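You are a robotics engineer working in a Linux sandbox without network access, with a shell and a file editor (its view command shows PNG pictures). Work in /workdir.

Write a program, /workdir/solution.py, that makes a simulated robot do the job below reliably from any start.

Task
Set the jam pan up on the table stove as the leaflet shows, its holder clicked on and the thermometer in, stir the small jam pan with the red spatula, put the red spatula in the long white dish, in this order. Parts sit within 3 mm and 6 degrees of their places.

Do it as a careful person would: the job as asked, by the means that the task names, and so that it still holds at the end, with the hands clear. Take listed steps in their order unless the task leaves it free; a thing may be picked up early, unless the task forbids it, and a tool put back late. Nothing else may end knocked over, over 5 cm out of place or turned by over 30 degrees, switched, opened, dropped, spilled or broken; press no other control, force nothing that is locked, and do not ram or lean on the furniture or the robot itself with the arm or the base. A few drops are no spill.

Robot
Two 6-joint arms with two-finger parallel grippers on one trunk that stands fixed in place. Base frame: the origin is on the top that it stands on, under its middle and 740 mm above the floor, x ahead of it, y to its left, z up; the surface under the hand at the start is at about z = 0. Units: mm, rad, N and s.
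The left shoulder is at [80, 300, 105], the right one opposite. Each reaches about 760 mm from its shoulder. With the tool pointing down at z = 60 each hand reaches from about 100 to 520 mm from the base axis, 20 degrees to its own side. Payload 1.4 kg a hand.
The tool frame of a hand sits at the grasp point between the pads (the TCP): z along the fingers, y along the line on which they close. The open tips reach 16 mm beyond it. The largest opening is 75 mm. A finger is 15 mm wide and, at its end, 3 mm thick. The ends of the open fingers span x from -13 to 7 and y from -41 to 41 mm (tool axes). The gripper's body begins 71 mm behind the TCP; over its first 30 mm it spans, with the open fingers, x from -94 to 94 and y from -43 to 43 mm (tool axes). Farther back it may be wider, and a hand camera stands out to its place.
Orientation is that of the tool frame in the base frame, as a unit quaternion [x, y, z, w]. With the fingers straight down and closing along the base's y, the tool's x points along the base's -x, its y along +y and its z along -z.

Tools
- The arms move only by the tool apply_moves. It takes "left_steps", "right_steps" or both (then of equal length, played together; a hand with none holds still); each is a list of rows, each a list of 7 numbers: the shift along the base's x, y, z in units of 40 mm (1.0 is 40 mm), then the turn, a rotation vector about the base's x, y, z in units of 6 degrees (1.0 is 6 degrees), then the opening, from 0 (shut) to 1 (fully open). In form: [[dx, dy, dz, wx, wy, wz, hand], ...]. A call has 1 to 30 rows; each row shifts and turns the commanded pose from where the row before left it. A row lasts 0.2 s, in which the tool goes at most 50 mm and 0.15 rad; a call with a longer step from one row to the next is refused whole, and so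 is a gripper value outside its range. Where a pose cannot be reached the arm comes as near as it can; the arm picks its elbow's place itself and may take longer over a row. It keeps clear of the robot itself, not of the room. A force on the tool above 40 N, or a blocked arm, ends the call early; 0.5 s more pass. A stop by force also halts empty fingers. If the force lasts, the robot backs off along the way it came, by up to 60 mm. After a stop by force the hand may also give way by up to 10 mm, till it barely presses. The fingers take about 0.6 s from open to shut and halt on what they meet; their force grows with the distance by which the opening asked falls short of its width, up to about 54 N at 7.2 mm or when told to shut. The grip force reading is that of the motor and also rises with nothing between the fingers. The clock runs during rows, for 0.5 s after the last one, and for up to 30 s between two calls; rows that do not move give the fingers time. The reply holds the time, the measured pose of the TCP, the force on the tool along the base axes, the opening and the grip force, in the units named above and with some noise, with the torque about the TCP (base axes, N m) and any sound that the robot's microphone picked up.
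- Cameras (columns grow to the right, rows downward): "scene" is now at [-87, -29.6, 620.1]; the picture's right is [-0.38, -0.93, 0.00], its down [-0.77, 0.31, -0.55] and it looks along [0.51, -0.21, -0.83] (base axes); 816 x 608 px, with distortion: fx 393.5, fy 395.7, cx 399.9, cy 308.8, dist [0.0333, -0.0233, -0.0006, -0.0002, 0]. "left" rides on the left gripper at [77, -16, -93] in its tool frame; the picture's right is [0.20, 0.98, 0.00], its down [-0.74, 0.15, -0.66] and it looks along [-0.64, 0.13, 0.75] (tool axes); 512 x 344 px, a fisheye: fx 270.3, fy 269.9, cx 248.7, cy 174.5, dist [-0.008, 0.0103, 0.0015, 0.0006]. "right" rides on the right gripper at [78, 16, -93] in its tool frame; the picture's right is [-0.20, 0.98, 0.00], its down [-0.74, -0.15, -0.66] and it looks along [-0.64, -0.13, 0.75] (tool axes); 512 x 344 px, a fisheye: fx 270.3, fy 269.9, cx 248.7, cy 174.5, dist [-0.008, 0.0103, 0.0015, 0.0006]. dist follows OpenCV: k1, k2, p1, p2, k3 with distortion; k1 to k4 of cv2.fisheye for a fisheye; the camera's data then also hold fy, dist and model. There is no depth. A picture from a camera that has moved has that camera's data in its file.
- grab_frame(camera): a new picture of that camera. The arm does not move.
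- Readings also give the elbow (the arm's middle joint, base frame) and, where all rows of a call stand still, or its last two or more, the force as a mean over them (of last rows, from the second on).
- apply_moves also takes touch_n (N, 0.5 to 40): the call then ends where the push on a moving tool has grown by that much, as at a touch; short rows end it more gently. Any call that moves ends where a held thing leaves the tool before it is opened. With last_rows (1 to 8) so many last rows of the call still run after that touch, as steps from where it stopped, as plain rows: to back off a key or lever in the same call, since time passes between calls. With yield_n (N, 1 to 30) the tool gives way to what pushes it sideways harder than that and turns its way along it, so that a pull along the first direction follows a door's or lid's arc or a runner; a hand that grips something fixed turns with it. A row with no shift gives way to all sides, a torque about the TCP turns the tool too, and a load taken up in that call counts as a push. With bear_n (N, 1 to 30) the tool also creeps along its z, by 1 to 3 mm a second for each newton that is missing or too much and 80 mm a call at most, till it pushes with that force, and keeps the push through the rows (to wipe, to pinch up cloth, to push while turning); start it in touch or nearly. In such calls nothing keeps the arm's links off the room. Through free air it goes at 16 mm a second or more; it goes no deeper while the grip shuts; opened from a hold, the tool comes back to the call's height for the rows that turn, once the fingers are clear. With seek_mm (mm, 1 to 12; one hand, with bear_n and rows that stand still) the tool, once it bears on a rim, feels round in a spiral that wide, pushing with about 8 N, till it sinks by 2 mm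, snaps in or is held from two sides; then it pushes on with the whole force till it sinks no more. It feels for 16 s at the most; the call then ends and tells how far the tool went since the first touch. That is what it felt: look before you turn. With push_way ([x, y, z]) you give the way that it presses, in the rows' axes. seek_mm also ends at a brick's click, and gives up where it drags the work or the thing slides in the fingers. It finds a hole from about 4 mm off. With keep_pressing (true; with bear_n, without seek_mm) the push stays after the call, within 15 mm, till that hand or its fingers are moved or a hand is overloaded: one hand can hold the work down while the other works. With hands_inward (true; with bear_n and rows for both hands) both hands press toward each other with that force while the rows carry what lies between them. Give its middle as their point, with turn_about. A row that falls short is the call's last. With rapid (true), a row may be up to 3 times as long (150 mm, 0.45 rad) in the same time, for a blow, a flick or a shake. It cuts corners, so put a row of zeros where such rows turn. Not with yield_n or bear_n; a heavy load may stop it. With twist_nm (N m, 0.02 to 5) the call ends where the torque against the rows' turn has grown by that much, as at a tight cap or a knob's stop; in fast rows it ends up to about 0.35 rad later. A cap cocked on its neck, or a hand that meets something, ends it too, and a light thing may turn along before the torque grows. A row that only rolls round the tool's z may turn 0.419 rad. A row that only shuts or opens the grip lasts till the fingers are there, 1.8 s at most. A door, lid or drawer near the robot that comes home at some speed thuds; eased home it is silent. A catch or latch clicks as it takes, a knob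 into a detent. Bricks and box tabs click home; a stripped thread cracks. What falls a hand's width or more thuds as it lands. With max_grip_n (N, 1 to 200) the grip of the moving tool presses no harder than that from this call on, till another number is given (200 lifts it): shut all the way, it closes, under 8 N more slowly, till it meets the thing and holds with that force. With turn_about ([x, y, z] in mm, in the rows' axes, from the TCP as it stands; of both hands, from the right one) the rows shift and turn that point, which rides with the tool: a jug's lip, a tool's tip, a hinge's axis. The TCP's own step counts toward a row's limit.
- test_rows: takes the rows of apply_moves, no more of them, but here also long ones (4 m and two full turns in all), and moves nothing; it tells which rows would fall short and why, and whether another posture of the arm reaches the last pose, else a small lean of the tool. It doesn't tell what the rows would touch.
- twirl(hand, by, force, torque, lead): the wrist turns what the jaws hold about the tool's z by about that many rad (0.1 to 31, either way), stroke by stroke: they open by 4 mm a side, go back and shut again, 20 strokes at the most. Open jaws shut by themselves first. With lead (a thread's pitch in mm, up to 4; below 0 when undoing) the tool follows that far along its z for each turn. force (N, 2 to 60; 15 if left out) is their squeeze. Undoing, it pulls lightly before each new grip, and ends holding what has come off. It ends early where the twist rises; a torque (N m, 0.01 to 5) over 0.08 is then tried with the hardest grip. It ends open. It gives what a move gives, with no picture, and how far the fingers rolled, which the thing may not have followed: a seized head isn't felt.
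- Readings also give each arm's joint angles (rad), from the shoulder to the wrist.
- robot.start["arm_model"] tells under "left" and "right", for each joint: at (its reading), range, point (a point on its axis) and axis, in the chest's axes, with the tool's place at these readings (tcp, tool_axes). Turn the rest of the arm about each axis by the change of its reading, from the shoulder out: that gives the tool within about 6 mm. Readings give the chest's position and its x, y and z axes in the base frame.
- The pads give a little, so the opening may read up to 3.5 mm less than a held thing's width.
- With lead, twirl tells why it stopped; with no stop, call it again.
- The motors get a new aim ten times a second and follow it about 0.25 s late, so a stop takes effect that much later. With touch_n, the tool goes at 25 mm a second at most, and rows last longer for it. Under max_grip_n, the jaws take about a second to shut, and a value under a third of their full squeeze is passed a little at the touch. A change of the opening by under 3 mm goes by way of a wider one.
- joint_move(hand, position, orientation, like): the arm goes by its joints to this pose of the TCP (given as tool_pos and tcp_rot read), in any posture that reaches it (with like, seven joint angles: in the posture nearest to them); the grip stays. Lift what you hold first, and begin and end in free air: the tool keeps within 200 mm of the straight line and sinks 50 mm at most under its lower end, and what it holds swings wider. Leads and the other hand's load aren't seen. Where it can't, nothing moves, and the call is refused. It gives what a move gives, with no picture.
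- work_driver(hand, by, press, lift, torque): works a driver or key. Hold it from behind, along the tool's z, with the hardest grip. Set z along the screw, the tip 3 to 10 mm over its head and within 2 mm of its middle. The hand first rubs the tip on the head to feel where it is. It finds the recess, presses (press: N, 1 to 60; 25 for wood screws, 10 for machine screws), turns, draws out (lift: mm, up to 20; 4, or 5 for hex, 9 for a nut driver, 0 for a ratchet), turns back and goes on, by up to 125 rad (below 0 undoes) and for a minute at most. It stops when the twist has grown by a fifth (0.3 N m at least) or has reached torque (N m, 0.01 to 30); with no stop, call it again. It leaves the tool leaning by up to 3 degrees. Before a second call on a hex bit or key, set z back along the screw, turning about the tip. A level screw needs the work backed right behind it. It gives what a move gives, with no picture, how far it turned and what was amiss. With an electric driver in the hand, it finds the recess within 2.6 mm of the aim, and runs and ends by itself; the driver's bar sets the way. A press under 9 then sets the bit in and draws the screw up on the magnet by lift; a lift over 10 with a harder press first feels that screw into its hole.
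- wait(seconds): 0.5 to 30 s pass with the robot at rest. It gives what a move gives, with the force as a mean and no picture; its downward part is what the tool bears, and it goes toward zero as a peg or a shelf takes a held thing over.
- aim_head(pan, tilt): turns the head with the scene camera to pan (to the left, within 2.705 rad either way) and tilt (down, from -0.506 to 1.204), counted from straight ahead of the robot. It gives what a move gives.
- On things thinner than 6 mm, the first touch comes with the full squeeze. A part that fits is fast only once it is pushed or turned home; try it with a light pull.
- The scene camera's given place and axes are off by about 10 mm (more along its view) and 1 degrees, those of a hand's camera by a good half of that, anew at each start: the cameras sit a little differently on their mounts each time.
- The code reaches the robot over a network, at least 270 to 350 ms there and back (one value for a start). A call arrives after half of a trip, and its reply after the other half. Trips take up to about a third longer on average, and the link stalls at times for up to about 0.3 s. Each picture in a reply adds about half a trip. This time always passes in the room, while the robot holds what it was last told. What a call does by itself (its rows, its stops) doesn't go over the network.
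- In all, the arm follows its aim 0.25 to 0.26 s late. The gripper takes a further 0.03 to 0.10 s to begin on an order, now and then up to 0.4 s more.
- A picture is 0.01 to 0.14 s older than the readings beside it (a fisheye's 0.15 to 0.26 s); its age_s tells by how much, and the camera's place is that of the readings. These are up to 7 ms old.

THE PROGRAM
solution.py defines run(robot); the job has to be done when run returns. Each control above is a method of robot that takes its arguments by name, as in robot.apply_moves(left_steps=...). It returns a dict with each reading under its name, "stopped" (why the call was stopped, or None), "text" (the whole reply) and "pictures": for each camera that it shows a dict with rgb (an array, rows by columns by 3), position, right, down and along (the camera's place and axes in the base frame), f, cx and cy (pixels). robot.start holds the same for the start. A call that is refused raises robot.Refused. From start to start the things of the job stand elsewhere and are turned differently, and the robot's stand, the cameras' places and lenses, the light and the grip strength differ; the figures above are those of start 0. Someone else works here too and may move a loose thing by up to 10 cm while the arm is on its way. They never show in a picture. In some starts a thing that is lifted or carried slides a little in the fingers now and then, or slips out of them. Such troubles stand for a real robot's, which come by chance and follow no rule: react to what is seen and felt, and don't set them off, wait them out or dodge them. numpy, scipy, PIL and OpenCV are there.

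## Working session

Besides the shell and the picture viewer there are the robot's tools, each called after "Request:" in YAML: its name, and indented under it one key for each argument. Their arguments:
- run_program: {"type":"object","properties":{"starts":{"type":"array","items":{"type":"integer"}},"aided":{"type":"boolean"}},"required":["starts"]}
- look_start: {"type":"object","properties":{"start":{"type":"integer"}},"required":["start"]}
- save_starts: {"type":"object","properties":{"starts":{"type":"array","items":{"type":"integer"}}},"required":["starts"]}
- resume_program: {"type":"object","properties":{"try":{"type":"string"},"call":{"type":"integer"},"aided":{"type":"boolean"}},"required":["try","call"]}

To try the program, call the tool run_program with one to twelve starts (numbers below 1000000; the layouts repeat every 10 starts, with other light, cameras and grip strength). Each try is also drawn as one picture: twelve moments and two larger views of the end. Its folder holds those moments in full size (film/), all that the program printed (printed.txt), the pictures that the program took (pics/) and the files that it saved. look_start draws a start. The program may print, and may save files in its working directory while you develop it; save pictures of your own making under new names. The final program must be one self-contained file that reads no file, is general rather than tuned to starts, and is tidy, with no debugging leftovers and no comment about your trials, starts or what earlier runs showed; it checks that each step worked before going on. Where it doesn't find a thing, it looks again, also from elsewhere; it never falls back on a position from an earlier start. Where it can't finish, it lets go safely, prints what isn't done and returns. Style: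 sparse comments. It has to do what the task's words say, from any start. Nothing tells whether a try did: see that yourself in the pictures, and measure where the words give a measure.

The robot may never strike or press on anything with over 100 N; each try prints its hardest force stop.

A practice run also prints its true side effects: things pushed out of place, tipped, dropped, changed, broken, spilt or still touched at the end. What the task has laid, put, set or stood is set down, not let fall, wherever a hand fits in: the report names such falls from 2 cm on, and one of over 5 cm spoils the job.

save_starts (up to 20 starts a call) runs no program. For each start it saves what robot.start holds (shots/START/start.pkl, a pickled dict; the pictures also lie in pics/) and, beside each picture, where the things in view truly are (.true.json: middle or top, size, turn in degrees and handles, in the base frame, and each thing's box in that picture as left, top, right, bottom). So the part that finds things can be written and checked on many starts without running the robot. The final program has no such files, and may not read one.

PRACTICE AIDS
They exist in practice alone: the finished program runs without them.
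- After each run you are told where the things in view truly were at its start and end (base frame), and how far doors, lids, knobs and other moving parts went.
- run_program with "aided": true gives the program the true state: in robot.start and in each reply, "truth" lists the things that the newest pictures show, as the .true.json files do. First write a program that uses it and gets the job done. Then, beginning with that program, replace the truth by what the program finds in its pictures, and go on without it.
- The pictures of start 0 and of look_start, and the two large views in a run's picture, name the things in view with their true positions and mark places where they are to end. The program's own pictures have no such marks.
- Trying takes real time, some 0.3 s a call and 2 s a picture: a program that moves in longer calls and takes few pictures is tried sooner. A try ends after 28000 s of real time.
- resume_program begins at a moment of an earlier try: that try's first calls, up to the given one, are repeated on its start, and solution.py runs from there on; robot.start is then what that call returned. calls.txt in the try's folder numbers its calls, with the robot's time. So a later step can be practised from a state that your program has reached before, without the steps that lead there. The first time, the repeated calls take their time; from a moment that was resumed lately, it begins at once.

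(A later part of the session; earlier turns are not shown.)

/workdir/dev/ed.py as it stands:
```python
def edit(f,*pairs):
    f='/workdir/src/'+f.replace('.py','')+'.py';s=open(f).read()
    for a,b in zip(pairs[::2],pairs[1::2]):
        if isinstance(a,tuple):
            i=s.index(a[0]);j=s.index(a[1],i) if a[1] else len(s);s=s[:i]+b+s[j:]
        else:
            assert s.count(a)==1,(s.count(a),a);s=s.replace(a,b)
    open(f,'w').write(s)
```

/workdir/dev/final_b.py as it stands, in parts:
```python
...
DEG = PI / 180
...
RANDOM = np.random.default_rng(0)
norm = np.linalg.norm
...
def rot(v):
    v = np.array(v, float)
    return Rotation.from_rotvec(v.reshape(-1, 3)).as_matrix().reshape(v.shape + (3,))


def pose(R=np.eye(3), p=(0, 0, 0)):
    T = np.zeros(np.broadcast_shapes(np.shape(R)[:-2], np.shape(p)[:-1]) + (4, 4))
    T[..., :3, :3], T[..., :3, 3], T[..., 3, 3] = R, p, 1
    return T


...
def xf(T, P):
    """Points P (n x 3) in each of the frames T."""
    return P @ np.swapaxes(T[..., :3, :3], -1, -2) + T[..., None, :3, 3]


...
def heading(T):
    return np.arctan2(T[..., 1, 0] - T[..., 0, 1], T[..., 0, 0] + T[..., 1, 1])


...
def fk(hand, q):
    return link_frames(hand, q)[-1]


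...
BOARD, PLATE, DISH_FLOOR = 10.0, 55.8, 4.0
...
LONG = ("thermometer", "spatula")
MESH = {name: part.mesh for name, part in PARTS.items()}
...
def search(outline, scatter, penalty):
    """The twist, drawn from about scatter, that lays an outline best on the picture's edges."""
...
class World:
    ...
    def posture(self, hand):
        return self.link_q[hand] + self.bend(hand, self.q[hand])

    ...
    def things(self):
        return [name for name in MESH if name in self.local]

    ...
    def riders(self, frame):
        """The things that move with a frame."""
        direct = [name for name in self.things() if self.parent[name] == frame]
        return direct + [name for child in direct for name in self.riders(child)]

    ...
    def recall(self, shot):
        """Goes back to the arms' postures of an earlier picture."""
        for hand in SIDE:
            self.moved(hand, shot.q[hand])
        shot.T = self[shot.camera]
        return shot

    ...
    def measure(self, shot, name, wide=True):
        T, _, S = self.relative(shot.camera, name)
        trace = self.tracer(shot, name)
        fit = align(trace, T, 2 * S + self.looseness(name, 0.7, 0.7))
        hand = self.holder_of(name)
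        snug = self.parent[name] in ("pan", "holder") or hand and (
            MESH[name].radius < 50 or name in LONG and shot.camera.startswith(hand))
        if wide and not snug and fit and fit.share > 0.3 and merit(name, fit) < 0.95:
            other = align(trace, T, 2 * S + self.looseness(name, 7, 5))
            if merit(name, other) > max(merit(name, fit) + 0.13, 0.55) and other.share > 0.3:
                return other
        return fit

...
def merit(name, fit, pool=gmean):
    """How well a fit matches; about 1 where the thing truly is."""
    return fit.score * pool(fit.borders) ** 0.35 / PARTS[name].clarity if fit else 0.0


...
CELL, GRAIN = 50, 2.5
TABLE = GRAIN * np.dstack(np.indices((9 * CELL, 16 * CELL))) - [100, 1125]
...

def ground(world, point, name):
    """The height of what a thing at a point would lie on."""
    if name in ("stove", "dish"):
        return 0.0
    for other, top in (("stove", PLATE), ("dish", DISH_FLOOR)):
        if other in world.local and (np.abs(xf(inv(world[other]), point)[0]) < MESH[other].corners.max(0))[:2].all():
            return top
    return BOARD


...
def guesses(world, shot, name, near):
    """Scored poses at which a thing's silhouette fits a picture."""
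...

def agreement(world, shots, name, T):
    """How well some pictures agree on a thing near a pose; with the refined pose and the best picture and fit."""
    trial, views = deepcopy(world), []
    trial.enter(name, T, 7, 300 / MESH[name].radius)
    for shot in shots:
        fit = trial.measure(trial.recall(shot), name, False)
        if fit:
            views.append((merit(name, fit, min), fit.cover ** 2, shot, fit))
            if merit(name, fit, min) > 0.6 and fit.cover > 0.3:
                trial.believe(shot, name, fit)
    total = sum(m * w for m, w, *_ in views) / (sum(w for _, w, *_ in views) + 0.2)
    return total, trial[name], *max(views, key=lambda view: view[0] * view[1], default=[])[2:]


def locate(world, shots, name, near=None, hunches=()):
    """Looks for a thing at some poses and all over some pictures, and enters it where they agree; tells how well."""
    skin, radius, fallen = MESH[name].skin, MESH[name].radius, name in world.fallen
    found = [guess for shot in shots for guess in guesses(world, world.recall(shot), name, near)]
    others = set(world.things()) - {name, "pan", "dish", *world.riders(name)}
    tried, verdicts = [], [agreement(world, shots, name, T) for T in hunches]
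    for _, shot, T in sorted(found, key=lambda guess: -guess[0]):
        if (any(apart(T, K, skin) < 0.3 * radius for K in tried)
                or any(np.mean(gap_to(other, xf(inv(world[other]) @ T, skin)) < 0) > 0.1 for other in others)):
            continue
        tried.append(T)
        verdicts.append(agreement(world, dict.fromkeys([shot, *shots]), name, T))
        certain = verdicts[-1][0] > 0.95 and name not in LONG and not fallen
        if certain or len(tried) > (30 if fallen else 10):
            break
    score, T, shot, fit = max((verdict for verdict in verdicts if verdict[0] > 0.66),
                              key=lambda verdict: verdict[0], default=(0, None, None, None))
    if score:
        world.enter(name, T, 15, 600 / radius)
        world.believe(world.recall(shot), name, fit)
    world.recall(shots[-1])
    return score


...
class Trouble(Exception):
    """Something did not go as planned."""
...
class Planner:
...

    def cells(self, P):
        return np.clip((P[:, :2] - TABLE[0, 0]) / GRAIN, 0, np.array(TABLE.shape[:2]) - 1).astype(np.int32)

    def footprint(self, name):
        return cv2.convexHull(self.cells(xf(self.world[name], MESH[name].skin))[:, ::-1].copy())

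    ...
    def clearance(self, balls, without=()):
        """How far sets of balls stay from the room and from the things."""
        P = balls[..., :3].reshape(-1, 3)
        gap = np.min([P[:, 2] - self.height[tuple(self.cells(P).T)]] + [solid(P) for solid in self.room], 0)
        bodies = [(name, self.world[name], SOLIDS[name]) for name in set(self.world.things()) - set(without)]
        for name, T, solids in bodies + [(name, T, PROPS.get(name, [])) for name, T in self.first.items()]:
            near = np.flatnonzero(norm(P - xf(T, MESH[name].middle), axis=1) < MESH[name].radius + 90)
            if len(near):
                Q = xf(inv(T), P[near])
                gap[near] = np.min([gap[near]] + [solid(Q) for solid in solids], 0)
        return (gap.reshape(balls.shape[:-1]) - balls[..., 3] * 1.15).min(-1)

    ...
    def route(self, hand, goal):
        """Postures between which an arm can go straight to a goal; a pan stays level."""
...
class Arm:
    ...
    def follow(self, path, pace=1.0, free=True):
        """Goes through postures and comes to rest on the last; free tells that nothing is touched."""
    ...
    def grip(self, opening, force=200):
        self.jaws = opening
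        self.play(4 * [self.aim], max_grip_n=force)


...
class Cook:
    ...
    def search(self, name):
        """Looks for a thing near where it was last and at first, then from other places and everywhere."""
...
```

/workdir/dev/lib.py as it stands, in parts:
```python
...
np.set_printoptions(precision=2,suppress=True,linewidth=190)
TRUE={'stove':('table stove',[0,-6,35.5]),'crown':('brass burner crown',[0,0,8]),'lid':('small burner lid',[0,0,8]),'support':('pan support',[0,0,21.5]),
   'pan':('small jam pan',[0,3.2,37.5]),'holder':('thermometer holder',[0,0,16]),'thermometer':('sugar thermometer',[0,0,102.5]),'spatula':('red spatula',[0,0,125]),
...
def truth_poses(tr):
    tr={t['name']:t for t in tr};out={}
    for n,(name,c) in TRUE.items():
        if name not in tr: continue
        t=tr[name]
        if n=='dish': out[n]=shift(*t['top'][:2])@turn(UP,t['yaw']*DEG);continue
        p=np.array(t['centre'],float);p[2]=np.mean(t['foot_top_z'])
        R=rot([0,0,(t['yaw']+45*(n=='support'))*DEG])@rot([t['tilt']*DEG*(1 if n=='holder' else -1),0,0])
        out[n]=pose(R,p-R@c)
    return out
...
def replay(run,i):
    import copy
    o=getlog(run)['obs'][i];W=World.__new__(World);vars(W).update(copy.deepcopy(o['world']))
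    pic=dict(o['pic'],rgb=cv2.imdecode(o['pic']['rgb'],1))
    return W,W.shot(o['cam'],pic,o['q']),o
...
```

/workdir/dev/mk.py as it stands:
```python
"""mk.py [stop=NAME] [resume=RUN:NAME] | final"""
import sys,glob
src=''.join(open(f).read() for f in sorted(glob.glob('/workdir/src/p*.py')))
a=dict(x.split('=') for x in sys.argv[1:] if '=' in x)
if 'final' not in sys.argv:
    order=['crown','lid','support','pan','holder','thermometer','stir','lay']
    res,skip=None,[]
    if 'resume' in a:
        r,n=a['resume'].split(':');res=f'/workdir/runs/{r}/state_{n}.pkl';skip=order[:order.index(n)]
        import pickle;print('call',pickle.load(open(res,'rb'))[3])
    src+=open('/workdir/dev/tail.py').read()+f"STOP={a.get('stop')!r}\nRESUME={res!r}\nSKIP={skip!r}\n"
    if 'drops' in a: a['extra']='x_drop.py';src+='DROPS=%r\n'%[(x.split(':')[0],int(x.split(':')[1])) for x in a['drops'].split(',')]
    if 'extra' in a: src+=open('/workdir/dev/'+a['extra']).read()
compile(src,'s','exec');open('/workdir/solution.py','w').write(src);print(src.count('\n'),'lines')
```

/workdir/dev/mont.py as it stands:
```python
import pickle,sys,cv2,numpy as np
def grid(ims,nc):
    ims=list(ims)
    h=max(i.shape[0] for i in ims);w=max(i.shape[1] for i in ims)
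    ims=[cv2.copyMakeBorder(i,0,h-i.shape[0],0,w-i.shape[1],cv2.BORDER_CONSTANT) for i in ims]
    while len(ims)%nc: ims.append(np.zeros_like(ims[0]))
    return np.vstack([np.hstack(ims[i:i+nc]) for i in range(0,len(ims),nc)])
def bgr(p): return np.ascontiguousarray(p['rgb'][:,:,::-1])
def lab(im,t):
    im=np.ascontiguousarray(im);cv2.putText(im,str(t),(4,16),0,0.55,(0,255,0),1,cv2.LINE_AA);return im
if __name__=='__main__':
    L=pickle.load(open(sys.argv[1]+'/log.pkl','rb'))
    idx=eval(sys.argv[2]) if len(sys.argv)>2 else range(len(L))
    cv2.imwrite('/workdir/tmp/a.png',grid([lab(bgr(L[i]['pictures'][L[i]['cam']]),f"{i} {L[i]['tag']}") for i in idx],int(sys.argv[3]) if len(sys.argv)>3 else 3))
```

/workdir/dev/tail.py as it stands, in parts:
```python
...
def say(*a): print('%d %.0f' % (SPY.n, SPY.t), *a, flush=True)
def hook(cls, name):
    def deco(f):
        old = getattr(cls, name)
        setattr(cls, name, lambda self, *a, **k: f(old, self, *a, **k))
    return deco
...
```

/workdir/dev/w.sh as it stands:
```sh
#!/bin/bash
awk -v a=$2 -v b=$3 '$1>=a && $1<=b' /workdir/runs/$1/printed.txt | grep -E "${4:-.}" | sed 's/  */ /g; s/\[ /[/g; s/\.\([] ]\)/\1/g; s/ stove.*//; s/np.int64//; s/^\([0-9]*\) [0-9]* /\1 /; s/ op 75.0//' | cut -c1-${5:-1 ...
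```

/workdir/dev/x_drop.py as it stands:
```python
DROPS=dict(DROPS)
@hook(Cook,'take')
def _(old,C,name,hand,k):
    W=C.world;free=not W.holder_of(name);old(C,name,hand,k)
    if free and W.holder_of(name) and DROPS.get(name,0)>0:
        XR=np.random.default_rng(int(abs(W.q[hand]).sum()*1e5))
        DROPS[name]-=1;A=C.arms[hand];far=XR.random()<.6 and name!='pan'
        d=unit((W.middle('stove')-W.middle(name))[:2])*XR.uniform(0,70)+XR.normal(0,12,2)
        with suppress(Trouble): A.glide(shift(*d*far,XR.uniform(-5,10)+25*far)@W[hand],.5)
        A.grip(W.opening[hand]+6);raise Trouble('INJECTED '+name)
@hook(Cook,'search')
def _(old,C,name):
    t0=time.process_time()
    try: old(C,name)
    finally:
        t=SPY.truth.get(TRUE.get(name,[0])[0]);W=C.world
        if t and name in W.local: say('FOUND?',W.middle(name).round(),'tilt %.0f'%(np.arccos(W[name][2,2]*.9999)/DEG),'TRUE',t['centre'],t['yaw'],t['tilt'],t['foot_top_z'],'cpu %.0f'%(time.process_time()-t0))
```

```bash
cd /workdir/dev; cat > t6.py <<'E'
from lib import *
def relief(world, name):
    heights = np.full(TABLE.shape[:2], BOARD)
    tris = np.concatenate([xf(world[other], MESH[other].tris) for other in world.things() if other != name])
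    for corners in tris[np.argsort(tris[..., 2].max(1))]:
        cv2.fillConvexPoly(heights, cells(corners)[:, ::-1].copy(), corners[:, 2].max())
    return heights
def cells(P):
    return np.clip((P[..., :2] - TABLE[0, 0]) / GRAIN, 0, np.array(TABLE.shape[:2]) - 1).astype(np.int32)
def settled(heights, name, T, eye):
    middle = xf(T, MESH[name].middle)[0]
    turns = pose(rot(RANDOM.normal(size=(1000, 3)) * [0.3, 0.3, 0])) @ pose(p=-middle) @ T
    P = xf(turns, MESH[name].skin)
    for _ in range(3):
        i, j = cells(P + middle).T
        lifts = (heights[i, j].T - P[..., 2]).max(1)
        middle = eye + (middle - eye) * (lifts.min() - eye[2]) / (middle - eye)[2]
    return pose(p=middle) @ turns[lifts.argmin()]
run='039_start27324';n='support'
def d(T): return '%s y%d t%d'%(xf(T,MESH[n].middle)[0].round(),heading(T)/DEG%90,np.arccos(T[2,2]*.99999)/DEG)
for a,b in ((30,33),(33,39)):
  R=[replay(run,i) for i in range(a,b)];W=R[-1][0];shots=[r[1] for r in R]
  t=time.time();H=relief(W,n);print(time.time()-t,len(MESH[n].skin))
  for s in shots[-3:]:
    G=guesses(W,W.recall(s),n,np.array([394,-242,50.]));T=G[0][2]
    t=time.time();S=settled(H,n,T,s.T[:3,3]);t=time.time()-t
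    A=agreement(W,dict.fromkeys([s,*shots]),n,T);B=agreement(W,dict.fromkeys([s,*shots]),n,S)
    r=MESH[n].radius;MESH[n].radius=40;C=agreement(W,dict.fromkeys([s,*shots]),n,T);MESH[n].radius=r
    print(s.camera,d(T),'-> %.2f'%A[0],d(A[1]),'| wide %.2f'%C[0],d(C[1]),'| settled %.2fs'%t,d(S),'-> %.2f'%B[0],d(B[1]))
E
python t6.py
```

```text
0.0338895320892334 76
scene camera [ 358. -168.   77.] y22 t0 -> 0.98 [ 358. -167.   83.] y17 t13 | wide 0.97 [ 358. -167.   83.] y17 t13 | settled 0.01s [ 351. -166.   85.] y22 t15 -> 0.98 [ 356. -167.   84.] y17 t13
left camera [ 358. -172.   75.] y17 t0 -> 0.97 [ 357. -168.   83.] y17 t13 | wide 0.97 [ 357. -168.   83.] y17 t13 | settled 0.01s [ 358. -168.   86.] y17 t13 -> 0.98 [ 357. -167.   84.] y17 t13
right camera [ 368. -182.   77.] y30 t0 -> 0.98 [ 356. -167.   84.] y17 t13 | wide 0.98 [ 358. -168.   83.] y17 t13 | settled 0.01s [ 362. -182.   87.] y30 t11 -> 0.97 [ 356. -168.   84.] y18 t13
0.03295183181762695 76
scene camera [ 370. -180.   75.] y30 t0 -> 0.92 [ 357. -168.   83.] y18 t12 | wide 0.95 [ 361. -168.   83.] y17 t13 | settled 0.01s [ 360. -177.   87.] y30 t11 -> 0.95 [ 357. -167.   84.] y18 t13
left camera [ 358. -175.   77.] y26 t0 -> 0.94 [ 357. -167.   84.] y17 t13 | wide 0.94 [ 357. -167.   84.] y17 t13 | settled 0.01s [ 338. -173.   86.] y26 t15 -> 0.93 [ 351. -167.   85.] y17 t13
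right camera [ 368. -172.   77.] y26 t0 -> 0.94 [ 360. -167.   83.] y18 t12 | wide 0.94 [ 360. -167.   84.] y17 t13 | settled 0.01s [ 363. -175.   86.] y26 t12 -> 0.93 [ 358. -168.   84.] y17 t13
```

```bash
cd /workdir/dev; grep -n "cells(" ../src/*; cat > e.py <<'E'
from ed import edit
edit('p5_plan',
'''    def cells(self, P):
        return np.clip((P[:, :2] - TABLE[0, 0]) / GRAIN, 0, np.array(TABLE.shape[:2]) - 1).astype(np.int32)

''','',
'cv2.convexHull(self.cells(','cv2.convexHull(cells(',
'tuple(self.cells(P).T)','tuple(cells(P).T)')
edit('p4_find',
'''def ground(world''','''def cells(P):
    return np.clip((P[..., :2] - TABLE[0, 0]) / GRAIN, 0, np.array(TABLE.shape[:2]) - 1).astype(np.int32)


def ground(world''',
'''def agreement(world''','''def leaning(world, name, found):
    """Moves guesses along their lines of sight and tilts them, so that they rest on the things under them."""
    heights = np.full(TABLE.shape[:2], BOARD)
    others = set(world.things()) - {name, *world.riders(name)}
    tris = np.concatenate([xf(world[other], MESH[other].tris) for other in others])
    for corners in tris[np.argsort(tris[..., 2].max(1))]:
        cv2.fillConvexPoly(heights, cells(corners)[:, ::-1].copy(), corners[:, 2].max())
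    tilts = pose(rot(RANDOM.normal(size=(600, 3)) * [0.3, 0.3, 0]))
    for score, shot, T in found:
        eye, middle = shot.T[:3, 3], xf(T, MESH[name].middle)[0]
        turns = tilts @ pose(p=-middle) @ T
        P = xf(turns, MESH[name].skin)
        for _ in range(3):
            lifts = (heights[tuple(cells(P + middle).T)].T - P[..., 2]).max(1)
            middle = eye + (middle - eye) * (lifts.min() - eye[2]) / (middle - eye)[2]
        yield score, shot, pose(p=middle) @ turns[lifts.argmin()]


def agreement(world''',
'''    others = set(world.things()) - {name, "pan", "dish", *world.riders(name)}
''','''    others = set(world.things()) - {name, "pan", "dish", *world.riders(name)}
    if fallen:
        others.discard("stove")
        if radius > 60:
            found += list(leaning(world, name, found))
''')
E
python e.py; cat > t6.py <<'E'
from lib import *
run='039_start27324';n='support'
def d(T): return '%s y%d t%d'%(xf(T,MESH[n].middle)[0].round(),heading(T)/DEG%90,np.arccos(T[2,2]*.99999)/DEG)
for a,b in ((30,33),(33,39)):
  R=[replay(run,i) for i in range(a,b)];W=R[-1][0];shots=[r[1] for r in R]
  t=time.time();print(locate(W,shots,n,np.array([394,-242,50.])),d(W[n]),time.time()-t)
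E
python t6.py; ./w.sh 039_start11543 52 108 "see|SEAT|TROU|grip" 110 | sed -n '1,16p;36,60p'
```

```text
../src/p5_plan.py:105:    def cells(self, P):
../src/p5_plan.py:109:        return cv2.convexHull(self.cells(xf(self.world[name], MESH[name].skin))[:, ::-1].copy())
../src/p5_plan.py:135:        gap = np.min([P[:, 2] - self.height[tuple(self.cells(P).T)]] + [solid(P) for solid in self.room], 0)
0.9784231491854787 [ 356. -168.   85.] y17 t13 3.2187838554382324
0.9505503572028612 [ 356. -166.   84.] y17 t13 7.711691617965698
54 see#22 right lid 0.72/0.76 d0.2 crown 0.76/0.64 d1.0
57 see#23 right crown 0.88/0.53 d0.5 lid 0.53/0.75 d0.1
59 see#24 right crown 0.86/0.50 d0.8 lid 0.78/0.75 d2.1
63 see#25 right crown 0.83/0.54 d1.0 lid 0.44/0.74 d0.6
65 see#26 right crown 0.85/0.53 d0.2 lid 0.50/0.74 d0.5
67 see#27 right lid 0.52/0.75 d0.6 crown 0.67/0.61 d1.4
69 see#28 right crown 0.89/0.54 d1.2 lid 0.52/0.75 d0.1
71 see#29 right crown 0.80/0.55 d0.6 lid 0.44/0.75 d0.1
73 see#30 right lid 0.43/0.75 d5.7 crown 0.79/0.55 d1.1
76 see#31 right crown 0.77/0.57 d0.2 lid 0.47/0.75 d0.5
78 see#32 right crown 0.77/0.54 d0.5 lid --
80 see#33 right lid 0.48/0.74 d1.6 crown 0.69/0.59 d0.7
81 see#34 right crown 0.68/0.64 d0.1 lid 0.49/0.74 d0.2
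83 see#35 right crown 0.65/0.56 d0.9 lid 0.48/0.75 d0.2
85 see#36 right lid 0.52/0.76 d0.3 crown 0.55/0.70 d0.4
88 see#37 right crown 0.58/0.63 d1.3 lid 0.48/0.74 d0.3
```

```bash
cd /workdir/dev; grep -c "def leaning" ../src/p4_find.py; cmp ../solution.py final_b.py && echo same; ./w.sh 039_start11543 44 54 "see|SEAT|TROU|grip|PLAN" 110; ./w.sh 039_start11543 98 116 "see|SEAT|TROU|grip|PLAN" 110; cat z.py
```

```text
1
same
45 see#19 right lid 1.08/1.00 d1.2
48 see#20 right lid 0.90/1.00 d0.8
49 grip right (0, 25) 52.9 22.4
51 see#21 right lid 0.98/0.75 d0.8
51 PLAN lid ('finish', 'right', (16))
54 see#22 right lid 0.72/0.76 d0.2 crown 0.76/0.64 d1.0
99 see#42 right crown 0.51/0.66 d0.5 lid 0.51/0.75 d0.2
101 see#43 right lid 0.49/0.75 d0.3 crown 0.49/0.68 d1.1
101 TROUBLE the lid does not go down into its place
102 grip right (0, 25) 52.9 21.6
102 PLAN lid ('finish', 'right', (16))
104 see#44 right lid 0.52/0.78 d0.3 crown 0.64/0.89 d2.1
107 see#45 right crown -- lid 0.42/0.76 d0.3
108 see#46 scene crown 0.87/0.37 d0.3 lid --
110 see#47 right crown -- lid --
111 see#48 scene crown 0.88/0.29 d0.1 lid --
112 grip right (72.9,) 72.9 0.0
114 see#49 right lid 0.72/1.00 d3.6 crown 0.87/0.57 d0.6
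114 SEATED lid True [-0.2 1.4 0.3] [-0 -0 -0.2] TRUE [-0.1 1 ] yaw 46 tilt 0 z [66.0, 82.0]
114 PLAN support ('take', 'left', (26))
116 see#50 left suppo 1.21/0.59 d2.1
"""z.py run name scale i i i : raw close-ups round a thing (i suffixed with o: overlay)"""
from lib import *
run,n,k=sys.argv[1:4];ims=[]
for a in sys.argv[4:]:
    r,a=a.split('/') if '/' in a else (run,a)
    W,sh,o=replay(r,int(a.rstrip('o')));T=W.relative(sh.camera,n)[0]
    ims.append(label(closeup(sh,T,W.tracer(sh,n)(T) if 'o' in a else None,MESH[n].middle,MESH[n].radius*float(k),300),a))
while len(ims)%5 and len(ims)>5: ims.append(0*ims[0])
show(np.vstack([np.hstack(ims[i:i+5]) for i in range(0,len(ims),5)]))
```

```bash
cd /workdir/dev; python z.py 039_start11543 lid 1.9 21o 22o 23o 24o 25o 27 30o 36 44o 47; cat > t6.py <<'E'
from lib import *
for i in (21,22,23,24,25,27,30,36,44,47):
    W,sh,o=replay('039_start11543',i);t=[t for t in o['truth'] if t['name']=='small burner lid'][0]
    print(i,t['centre'],t['tilt'],t['foot_top_z'],'belief',W.middle('lid').round(),round(np.arccos(W['lid'][2,2])/DEG))
E
python t6.py
```

```text
21 [448.0, -201.0, 49.0] 0 [41.0, 57.0] belief [ 455. -199.   48.] 1
22 [253.0, 37.0, 97.0] 1 [88.0, 105.0] belief [257.  39.  95.] 1
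23 [252.0, 38.0, 85.0] 0 [77.0, 93.0] belief [258.  39.  84.] 0
24 [252.0, 38.0, 75.0] 0 [67.0, 83.0] belief [258.  38.  73.] 0
25 [255.0, 39.0, 85.0] 1 [77.0, 93.0] belief [259.  39.  85.] 0
27 [256.0, 41.0, 89.0] 1 [81.0, 97.0] belief [261.  43.  89.] 1
30 [256.0, 41.0, 84.0] 2 [75.0, 93.0] belief [261.  42.  85.] 1
36 [255.0, 42.0, 83.0] 10 [71.0, 96.0] belief [260.  43.  86.] 1
44 [252.0, 37.0, 98.0] 8 [87.0, 110.0] belief [260.  40. 101.] 0
47 [254.0, 36.0, 76.0] 5 [66.0, 86.0] belief [260.  38.  77.] 0
```

View /workdir/tmp/a.png

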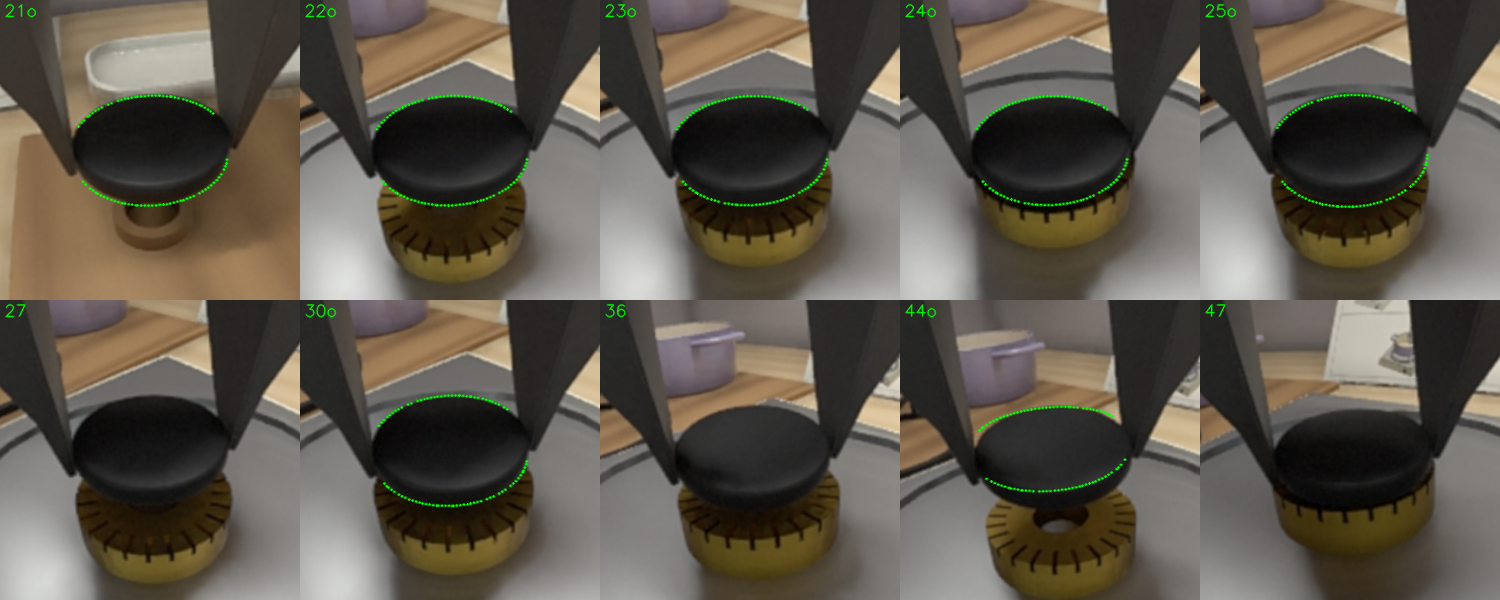

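```bash
cd /workdir/dev; cat > t6.py <<'E'
import glob,re,collections
C=collections.defaultdict(list)
for f in sorted(glob.glob('/workdir/runs/0[23]*/printed.txt')):
    r=f.split('/')[3]
    if r[:3] not in ('029','030','031','037','039'): continue
    name=None
    for l in open(f):
        m=re.match(r"(\d+) \d+ PLAN (\w+) \('finish",l)
        if m and not name: name,n0=m.group(2),int(m.group(1))
        elif name and ('SEATED '+name in l or 'left the tool' in l or 'INJECTED' in l or 'STATE' in l):
            if 'SEATED' in l: C[name].append((int(l.split()[0])-n0,r))
            name=None
for n,v in C.items():
    v.sort();print(n,[a for a,_ in v],[r for _,r in v[-3:]])
E
python t6.py; ./w.sh 039_start11543 57 62 . 130; ./w.sh 039_start25217 238 268 "go|TROU|PLAN|steer" 110
```

```text
crown [9, 9, 9, 9, 9, 9, 10, 10, 10, 10, 10, 10, 10, 10, 11, 11, 11, 11, 11, 11, 11, 11, 11, 12, 12, 12, 12, 12, 13, 13, 13, 13, 13, 13, 14, 14, 14, 15, 17, 18, 18, 18, 20, 32] ['039_start5210', '039_start15765', '029_start146']
lid [9, 9, 9, 9, 9, 9, 9, 9, 9, 9, 9, 10, 10, 10, 10, 10, 10, 10, 10, 11, 11, 11, 11, 11, 11, 11, 11, 12, 12, 12, 12, 12, 12, 13, 13, 14, 15, 16, 16, 18, 18, 24, 62, 63] ['037_start184', '031_start163', '039_start11543']
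support [9, 9, 9, 9, 10, 10, 10, 10, 10, 10, 10, 11, 11, 11, 11, 11, 11, 11, 12, 12, 13, 13, 13, 13, 13, 13, 13, 14, 14, 14, 16, 16, 17, 17, 17, 18, 18, 18, 20, 21, 24, 25, 26] ['030_start151', '039_start25217', '030_start150']
pan [18, 19, 19, 19, 19, 19, 19, 19, 19, 20, 20, 20, 20, 20, 21, 21, 21, 21, 21, 21, 22, 22, 22, 23, 23, 24, 24, 24, 24, 25, 25, 25, 25, 25, 25, 26, 26, 26, 27, 28, 29, 29, 30, 31, 31, 33, 34, 35, 37, 38, 39, 41, 43, 45, 69] ['037_start180', '030_start153', '039_start5210']
holder [25, 25, 25, 25, 26, 26, 26, 27, 27, 27, 27, 27, 27, 27, 27, 27, 28, 28, 28, 28, 28, 28, 29, 29, 29, 29, 29, 30, 30, 31, 31, 32, 32, 33, 33, 33, 33, 34, 35, 36, 39, 39] ['030_start155', '030_start159', '031_start165']
thermometer [21, 21, 22, 23, 24, 24, 24, 24, 25, 25, 25, 26, 26, 26, 27, 27, 27, 28, 28, 28, 28, 28, 28, 28, 29, 29, 30, 30, 30, 30, 31, 31, 32, 33, 34, 35, 41, 58, 58, 79, 169] ['039_start5210', '039_start25217', '037_start184']
57 see#23 right crown 0.88/0.53 d0.5 lid 0.53/0.75 d0.1
57 steer 3 calls [-0.3 -0.5 0.6 0.1 -0 0.1]
58 go r 3 [255 35 88] off [-0.9 -0.8 1.9] F [1 1 4] op 52.9
59 see#24 right crown 0.86/0.50 d0.8 lid 0.78/0.75 d2.1
60 go r 2 [255 35 99] off [-0.3 -0.2 -0.1] F [0 0 -4] op 52.9
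61 go r 2 [258 36 98] off [-0.5 -1.9 -0.6] F [-2 -5 -3] op 52.9
62 go r 5 [258 37 100] off [-0.7 -0.6 0.7] F [-3 -5 -4] op 52.9
238 go r 19 [380 -380 233] off [-0.1 -2.5 -1.7] F [-1 -1 2] op 74.4
241 go l 2 [353 -282 347] off [1.8 1.2 -0.6] F [3 -6 2] op 11.6
242 go l 5 [352 -284 347] off [1.1 -0.1 -0.4] F [-4 7 -4] op 11.6
243 go l 5 [352 -284 344] off [1.3 -0.3 -3.1] F [-4 7 -3] op 11.6
244 go l 5 [351 -285 342] off [0.2 -1 -5.1] F [-4 7 -4] op 11.6
247 go l 6 [353 -292 352] off [-0.2 1 3.7] F [1 -0 2] op 11.6
248 go l 5 [354 -292 351] off [0.5 0.7 3 ] F [-3 7 -3] op 11.6
251 go l 5 [355 -292 347] off [1.2 -1.6 -1.4] F [-1 3 -4] op 11.6
252 go l 5 [353 -291 343] off [-0.6 -1.4 -5.1] F [-5 6 -3] op 11.6
253 go l 5 [355 -291 348] off [0.7 -0.6 0.1] F [-4 8 -4] op 11.6
256 go l 6 [353 -287 354] off [0.3 -0.5 4.2] F [-5 6 -4] op 11.6
257 go l 5 [353 -287 348] off [0.3 -0.1 -2 ] F [-4 8 -4] op 11.6
260 go l 6 [354 -296 349] off [-0.4 -0.8 -1.7] F [3 -6 2] op 11.6
263 go l 5 [350 -288 347] off [3.8 -2.7 -9.2] F [-3 5 -3] op 11.6
263 steer 23 calls [-2.1 2.5 2.7 -11.4 1.2 2.9]
263 TROUBLE the left hand does not get to its aim
264 PLAN thermometer ('finish', 'left', (1))
265 go l 4 [355 -292 359] off [1.9 -2.6 -5.6] F [0 0 -3] op 11.6
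267 go r 8 [285 -332 241] off [-0.3 1.2 2.8] F [0 -2 3] op 74.4
```

```bash
cd /workdir/dev; ./w.sh 039_start25217 222 312 "see|grip|PLAN|SEAT" 62 | paste - - | cut -c1-130
```

```text
223 see#95 left therm 1.12/0.52 d2.7	226 see#96 left therm 1.20/0.51 d0.5
227 grip left (0, 25) 11.6 23.1	228 grip right (47.6,) 47.6 0.0
230 see#97 left therm 1.00/0.52 d1.0	230 PLAN thermometer ('finish', 'left', (1))
233 see#98 scene therm 0.97/0.80 d3.8 holde 0.66/0.78 d0.1	235 see#99 left therm 1.12/0.52 d0.3 holde --
236 see#100 right therm 0.75/0.57 d2.2 holde 0.94/0.86 d1.1	239 see#101 left therm 1.11/0.52 d0.1 holde --
240 see#102 right therm 0.90/0.35 d1.6 holde 0.67/0.80 d1.9	245 see#103 left holde -- therm 1.08/0.52 d0.1
246 see#104 right holde 0.71/0.87 d0.4 therm 1.50/0.34 d21.6	249 see#105 left holde -- therm 0.98/0.52 d21.3
250 see#106 right holde 0.69/0.56 d0.2 therm 1.16/0.38 d8.0	254 see#107 left holde -- therm 0.95/0.49 d12.8
255 see#108 right holde 0.67/0.80 d0.3 therm 0.78/0.37 d8.6	258 see#109 left holde -- therm 1.12/0.51 d0.5
259 see#110 right holde 0.67/0.92 d0.7 therm 1.54/0.32 d23.5	261 see#111 left holde -- therm 0.99/0.52 d18.6
262 see#112 right holde 0.67/0.63 d0.4 therm 1.03/0.39 d6.1	264 grip left (0, 25) 11.6 22.6
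264 PLAN thermometer ('finish', 'left', (1))	266 see#113 scene therm 0.90/0.58 d6.1 holde 0.64/0.83 d0.3
268 see#114 left therm 0.98/0.51 d1.1 holde --	269 see#115 right therm 0.86/0.37 d3.6 holde 1.20/0.91 d1.4
271 see#116 left therm 0.97/0.52 d0.2 holde --	272 see#117 right therm 0.86/0.55 d2.0 holde 1.11/0.86 d1.0
276 see#118 left holde -- therm 1.11/0.51 d0.1	277 see#119 right holde 1.07/0.78 d0.1 therm 0.78/0.62 d0.9
279 see#120 left holde -- therm 1.10/0.51 d0.1	280 see#121 right holde 0.97/0.65 d0.2 therm 0.84/0.66 d1.0
282 see#122 scene therm 0.95/0.75 d1.4 holde 0.63/0.80 d0.3	284 see#123 left therm 1.15/0.52 d0.6 holde --
285 see#124 right therm 0.83/0.85 d2.5 holde 1.08/0.84 d2.0	287 see#125 left therm 1.07/0.51 d0.1 holde --
288 see#126 right therm 1.06/0.54 d1.1 holde 0.82/0.80 d1.3	293 see#127 left holde -- therm 1.11/0.51 d0.1
294 see#128 right holde 0.81/0.81 d0.6 therm 1.05/0.53 d0.9	298 see#129 left holde -- therm 1.05/0.52 d0.0
299 see#130 right holde 0.83/0.79 d0.1 therm 1.05/0.54 d0.9	301 see#131 left holde -- therm 1.08/0.51 d0.1
302 see#132 right holde 1.00/0.69 d0.3 therm 1.07/0.61 d0.5	304 see#133 left holde 1.33/0.33 d1.2 therm 1.00/0.44 d0.6
305 see#134 right holde 1.03/0.67 d0.1 therm 0.84/0.47 d0.8	306 grip left (31.6,) 31.6 0.0
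308 see#135 left therm 0.86/0.57 d0.7 holde --	309 see#136 right therm 0.97/0.61 d1.1 holde 1.05/0.68 d0.4
309 SEATED thermometer True [-0.6 0.9 0.2] [-0.3 0.3 0.4] TRUE	311 see#137 right pan 0.98/0.85 d1.2
```

```bash
cd /workdir/dev; cat > t6.py <<'E'
import glob,re
for f in sorted(glob.glob('/workdir/runs/0[23]*/printed.txt')):
    r=f.split('/')[3]
    if r[:3] not in ('026','027','029','030','031','037','039'): continue
    hand=None;seq=[]
    for l in open(f):
        m=re.match(r"(\d+) \d+ PLAN (\w+) \('(\w+)', '(\w+)",l)
        if m: name,hand=m.group(2)[:5],m.group(4) if m.group(3)=='finish' and m.group(2) in('thermometer','spatula') else None
        if 'grip' in l and '(0,' not in l: hand=None
        m=hand and re.search(r'see#(\d+) (\w+).* %s ([\d.]+)/([\d.]+) d([\d.]+)'%name,l)
        if m: seq.append((m.group(1),name,'own' if m.group(2)==hand else m.group(2)[0],m.group(3),m.group(4),float(m.group(5))))
    for i,s in enumerate(seq):
        if s[5]>11 and s[2]!='own': print(r,*s,'then',*['%s:%.0f'%(x[2],x[5]) for x in seq[i+1:i+4]])
E
python t6.py
```

```text
026_start122 98 therm l 0.65 0.91 12.5 then own:2 l:1 own:0
026_start129 121 spatu l 0.66 0.72 11.7 then s:1 l:1 s:0
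027_start130 171 therm s 0.89 0.76 20.7 then own:7 s:18 own:9
027_start130 174 therm s 0.84 0.73 18.0 then own:9 s:17 own:13
027_start130 177 therm s 0.88 0.75 17.2 then own:13 s:13 own:1
027_start130 180 therm s 1.13 0.84 12.9 then own:1 s:4 own:0
027_start131 95 therm s 0.86 0.90 12.3 then l:3 own:2 l:21
027_start131 98 therm l 0.95 0.43 20.6 then own:14 s:22 l:23
027_start131 100 therm s 0.86 0.88 22.1 then l:23 own:13 s:27
027_start131 101 therm l 0.94 0.39 22.9 then own:13 s:27 l:24
027_start131 103 therm s 1.02 0.88 27.2 then l:24 own:16 s:28
027_start131 104 therm l 1.14 0.39 24.0 then own:16 s:28 l:21
027_start131 106 therm s 1.02 0.88 28.3 then l:21 own:6 s:14
027_start131 107 therm l 0.77 0.54 21.2 then own:6 s:14 l:3
027_start131 109 therm s 0.96 0.82 14.1 then l:3 own:3 l:4
030_start153 111 therm l 0.78 0.43 21.8 then own:20 l:20 own:2
030_start153 113 therm l 0.55 0.48 20.1 then own:2 l:1 own:1
030_start156 136 spatu l 0.69 0.94 14.9 then s:3 l:2 s:0
030_start157 122 therm r 0.87 0.45 12.3 then own:0 r:6 own:0
031_start161 96 therm l 0.77 0.31 24.5 then own:24 l:23 own:2
031_start161 98 therm l 0.93 0.89 23.1 then own:2 l:0 own:0
037_start180 219 spatu r 0.81 0.78 16.2 then s:11 s:0 r:14
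037_start180 223 spatu r 0.56 0.51 14.3 then s:15 s:1
037_start180 224 spatu s 0.48 0.86 15.4 then s:1
037_start184 173 therm s 0.61 0.68 36.1 then l:10 l:17 l:1
037_start184 176 therm l 1.30 0.51 17.2 then l:1 l:1 s:3
037_start184 204 therm s 0.50 0.64 14.4 then l:2 s:2 l:3
037_start186 274 spatu l 0.86 1.00 11.3 then s:12 l:3 s:0
037_start186 275 spatu s 0.58 0.96 12.5 then l:3 s:0 l:4
039_start25217 104 therm r 1.50 0.34 21.6 then own:21 r:8 own:13
039_start25217 110 therm r 1.54 0.32 23.5 then own:19 r:6 s:6
039_start7321 90 therm l 0.76 0.34 19.4 then own:18 l:18 own:2
039_start7321 92 therm l 0.96 0.93 18.2 then own:2 l:1 own:0
```

```bash
cd /workdir/dev; cat > e.py <<'E'
from ed import edit
edit('p3_see',
'''            if merit(name, other) > max(merit(name, fit) + 0.13, 0.55) and other.share > 0.3:
''','''            enough = 0.5 if hand and name in LONG else 0.3
            if merit(name, other) > max(merit(name, fit) + 0.13, 0.55) and other.share > enough:
''')
E
python e.py
cat > x_far.py <<'E'
FAR={}
@hook(Cook,'travel')
def _(old,C,hand,q):
    W=C.world;XR=np.random.default_rng(int(abs(W.q[hand]).sum()*1e5))
    if not W.riders(hand): return old(C,hand,q)
    if not FAR:
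        FAR.update({XR.choice(['crown','lid']):1,'support':1,XR.choice(['holder','thermometer','spatula']):1})
    name=W.riders(hand)[0]
    if not FAR.get(name): return old(C,hand,q)
    FAR[name]=0;A=C.arms[hand]
    path=np.vstack([W.posture(hand),C.planner.route(hand,q)]);path=np.concatenate(np.linspace(path[:-1],path[1:],20,axis=1))
    s=np.r_[0,norm(np.diff(fk(hand,path)[:,:3,3],axis=0),axis=1).cumsum()]
    A.follow(path[s<XR.uniform(.45,.85)*s[-1]])
    A.grip(W.opening[hand]+6);raise Trouble('INJECTED '+name)
E
sed -n '/^@hook(Cook,.search.)/,$p' x_drop.py >> x_far.py
cat >> x_far.py <<'E'
@hook(Cook,'recover')
def _(old,C,trouble):
    if 'nowhere' in str(trouble): say('TROUBLE',trouble);raise KeyboardInterrupt
    old(C,trouble)
E
python mk.py extra=x_far.py
```

```text
2246 lines
```

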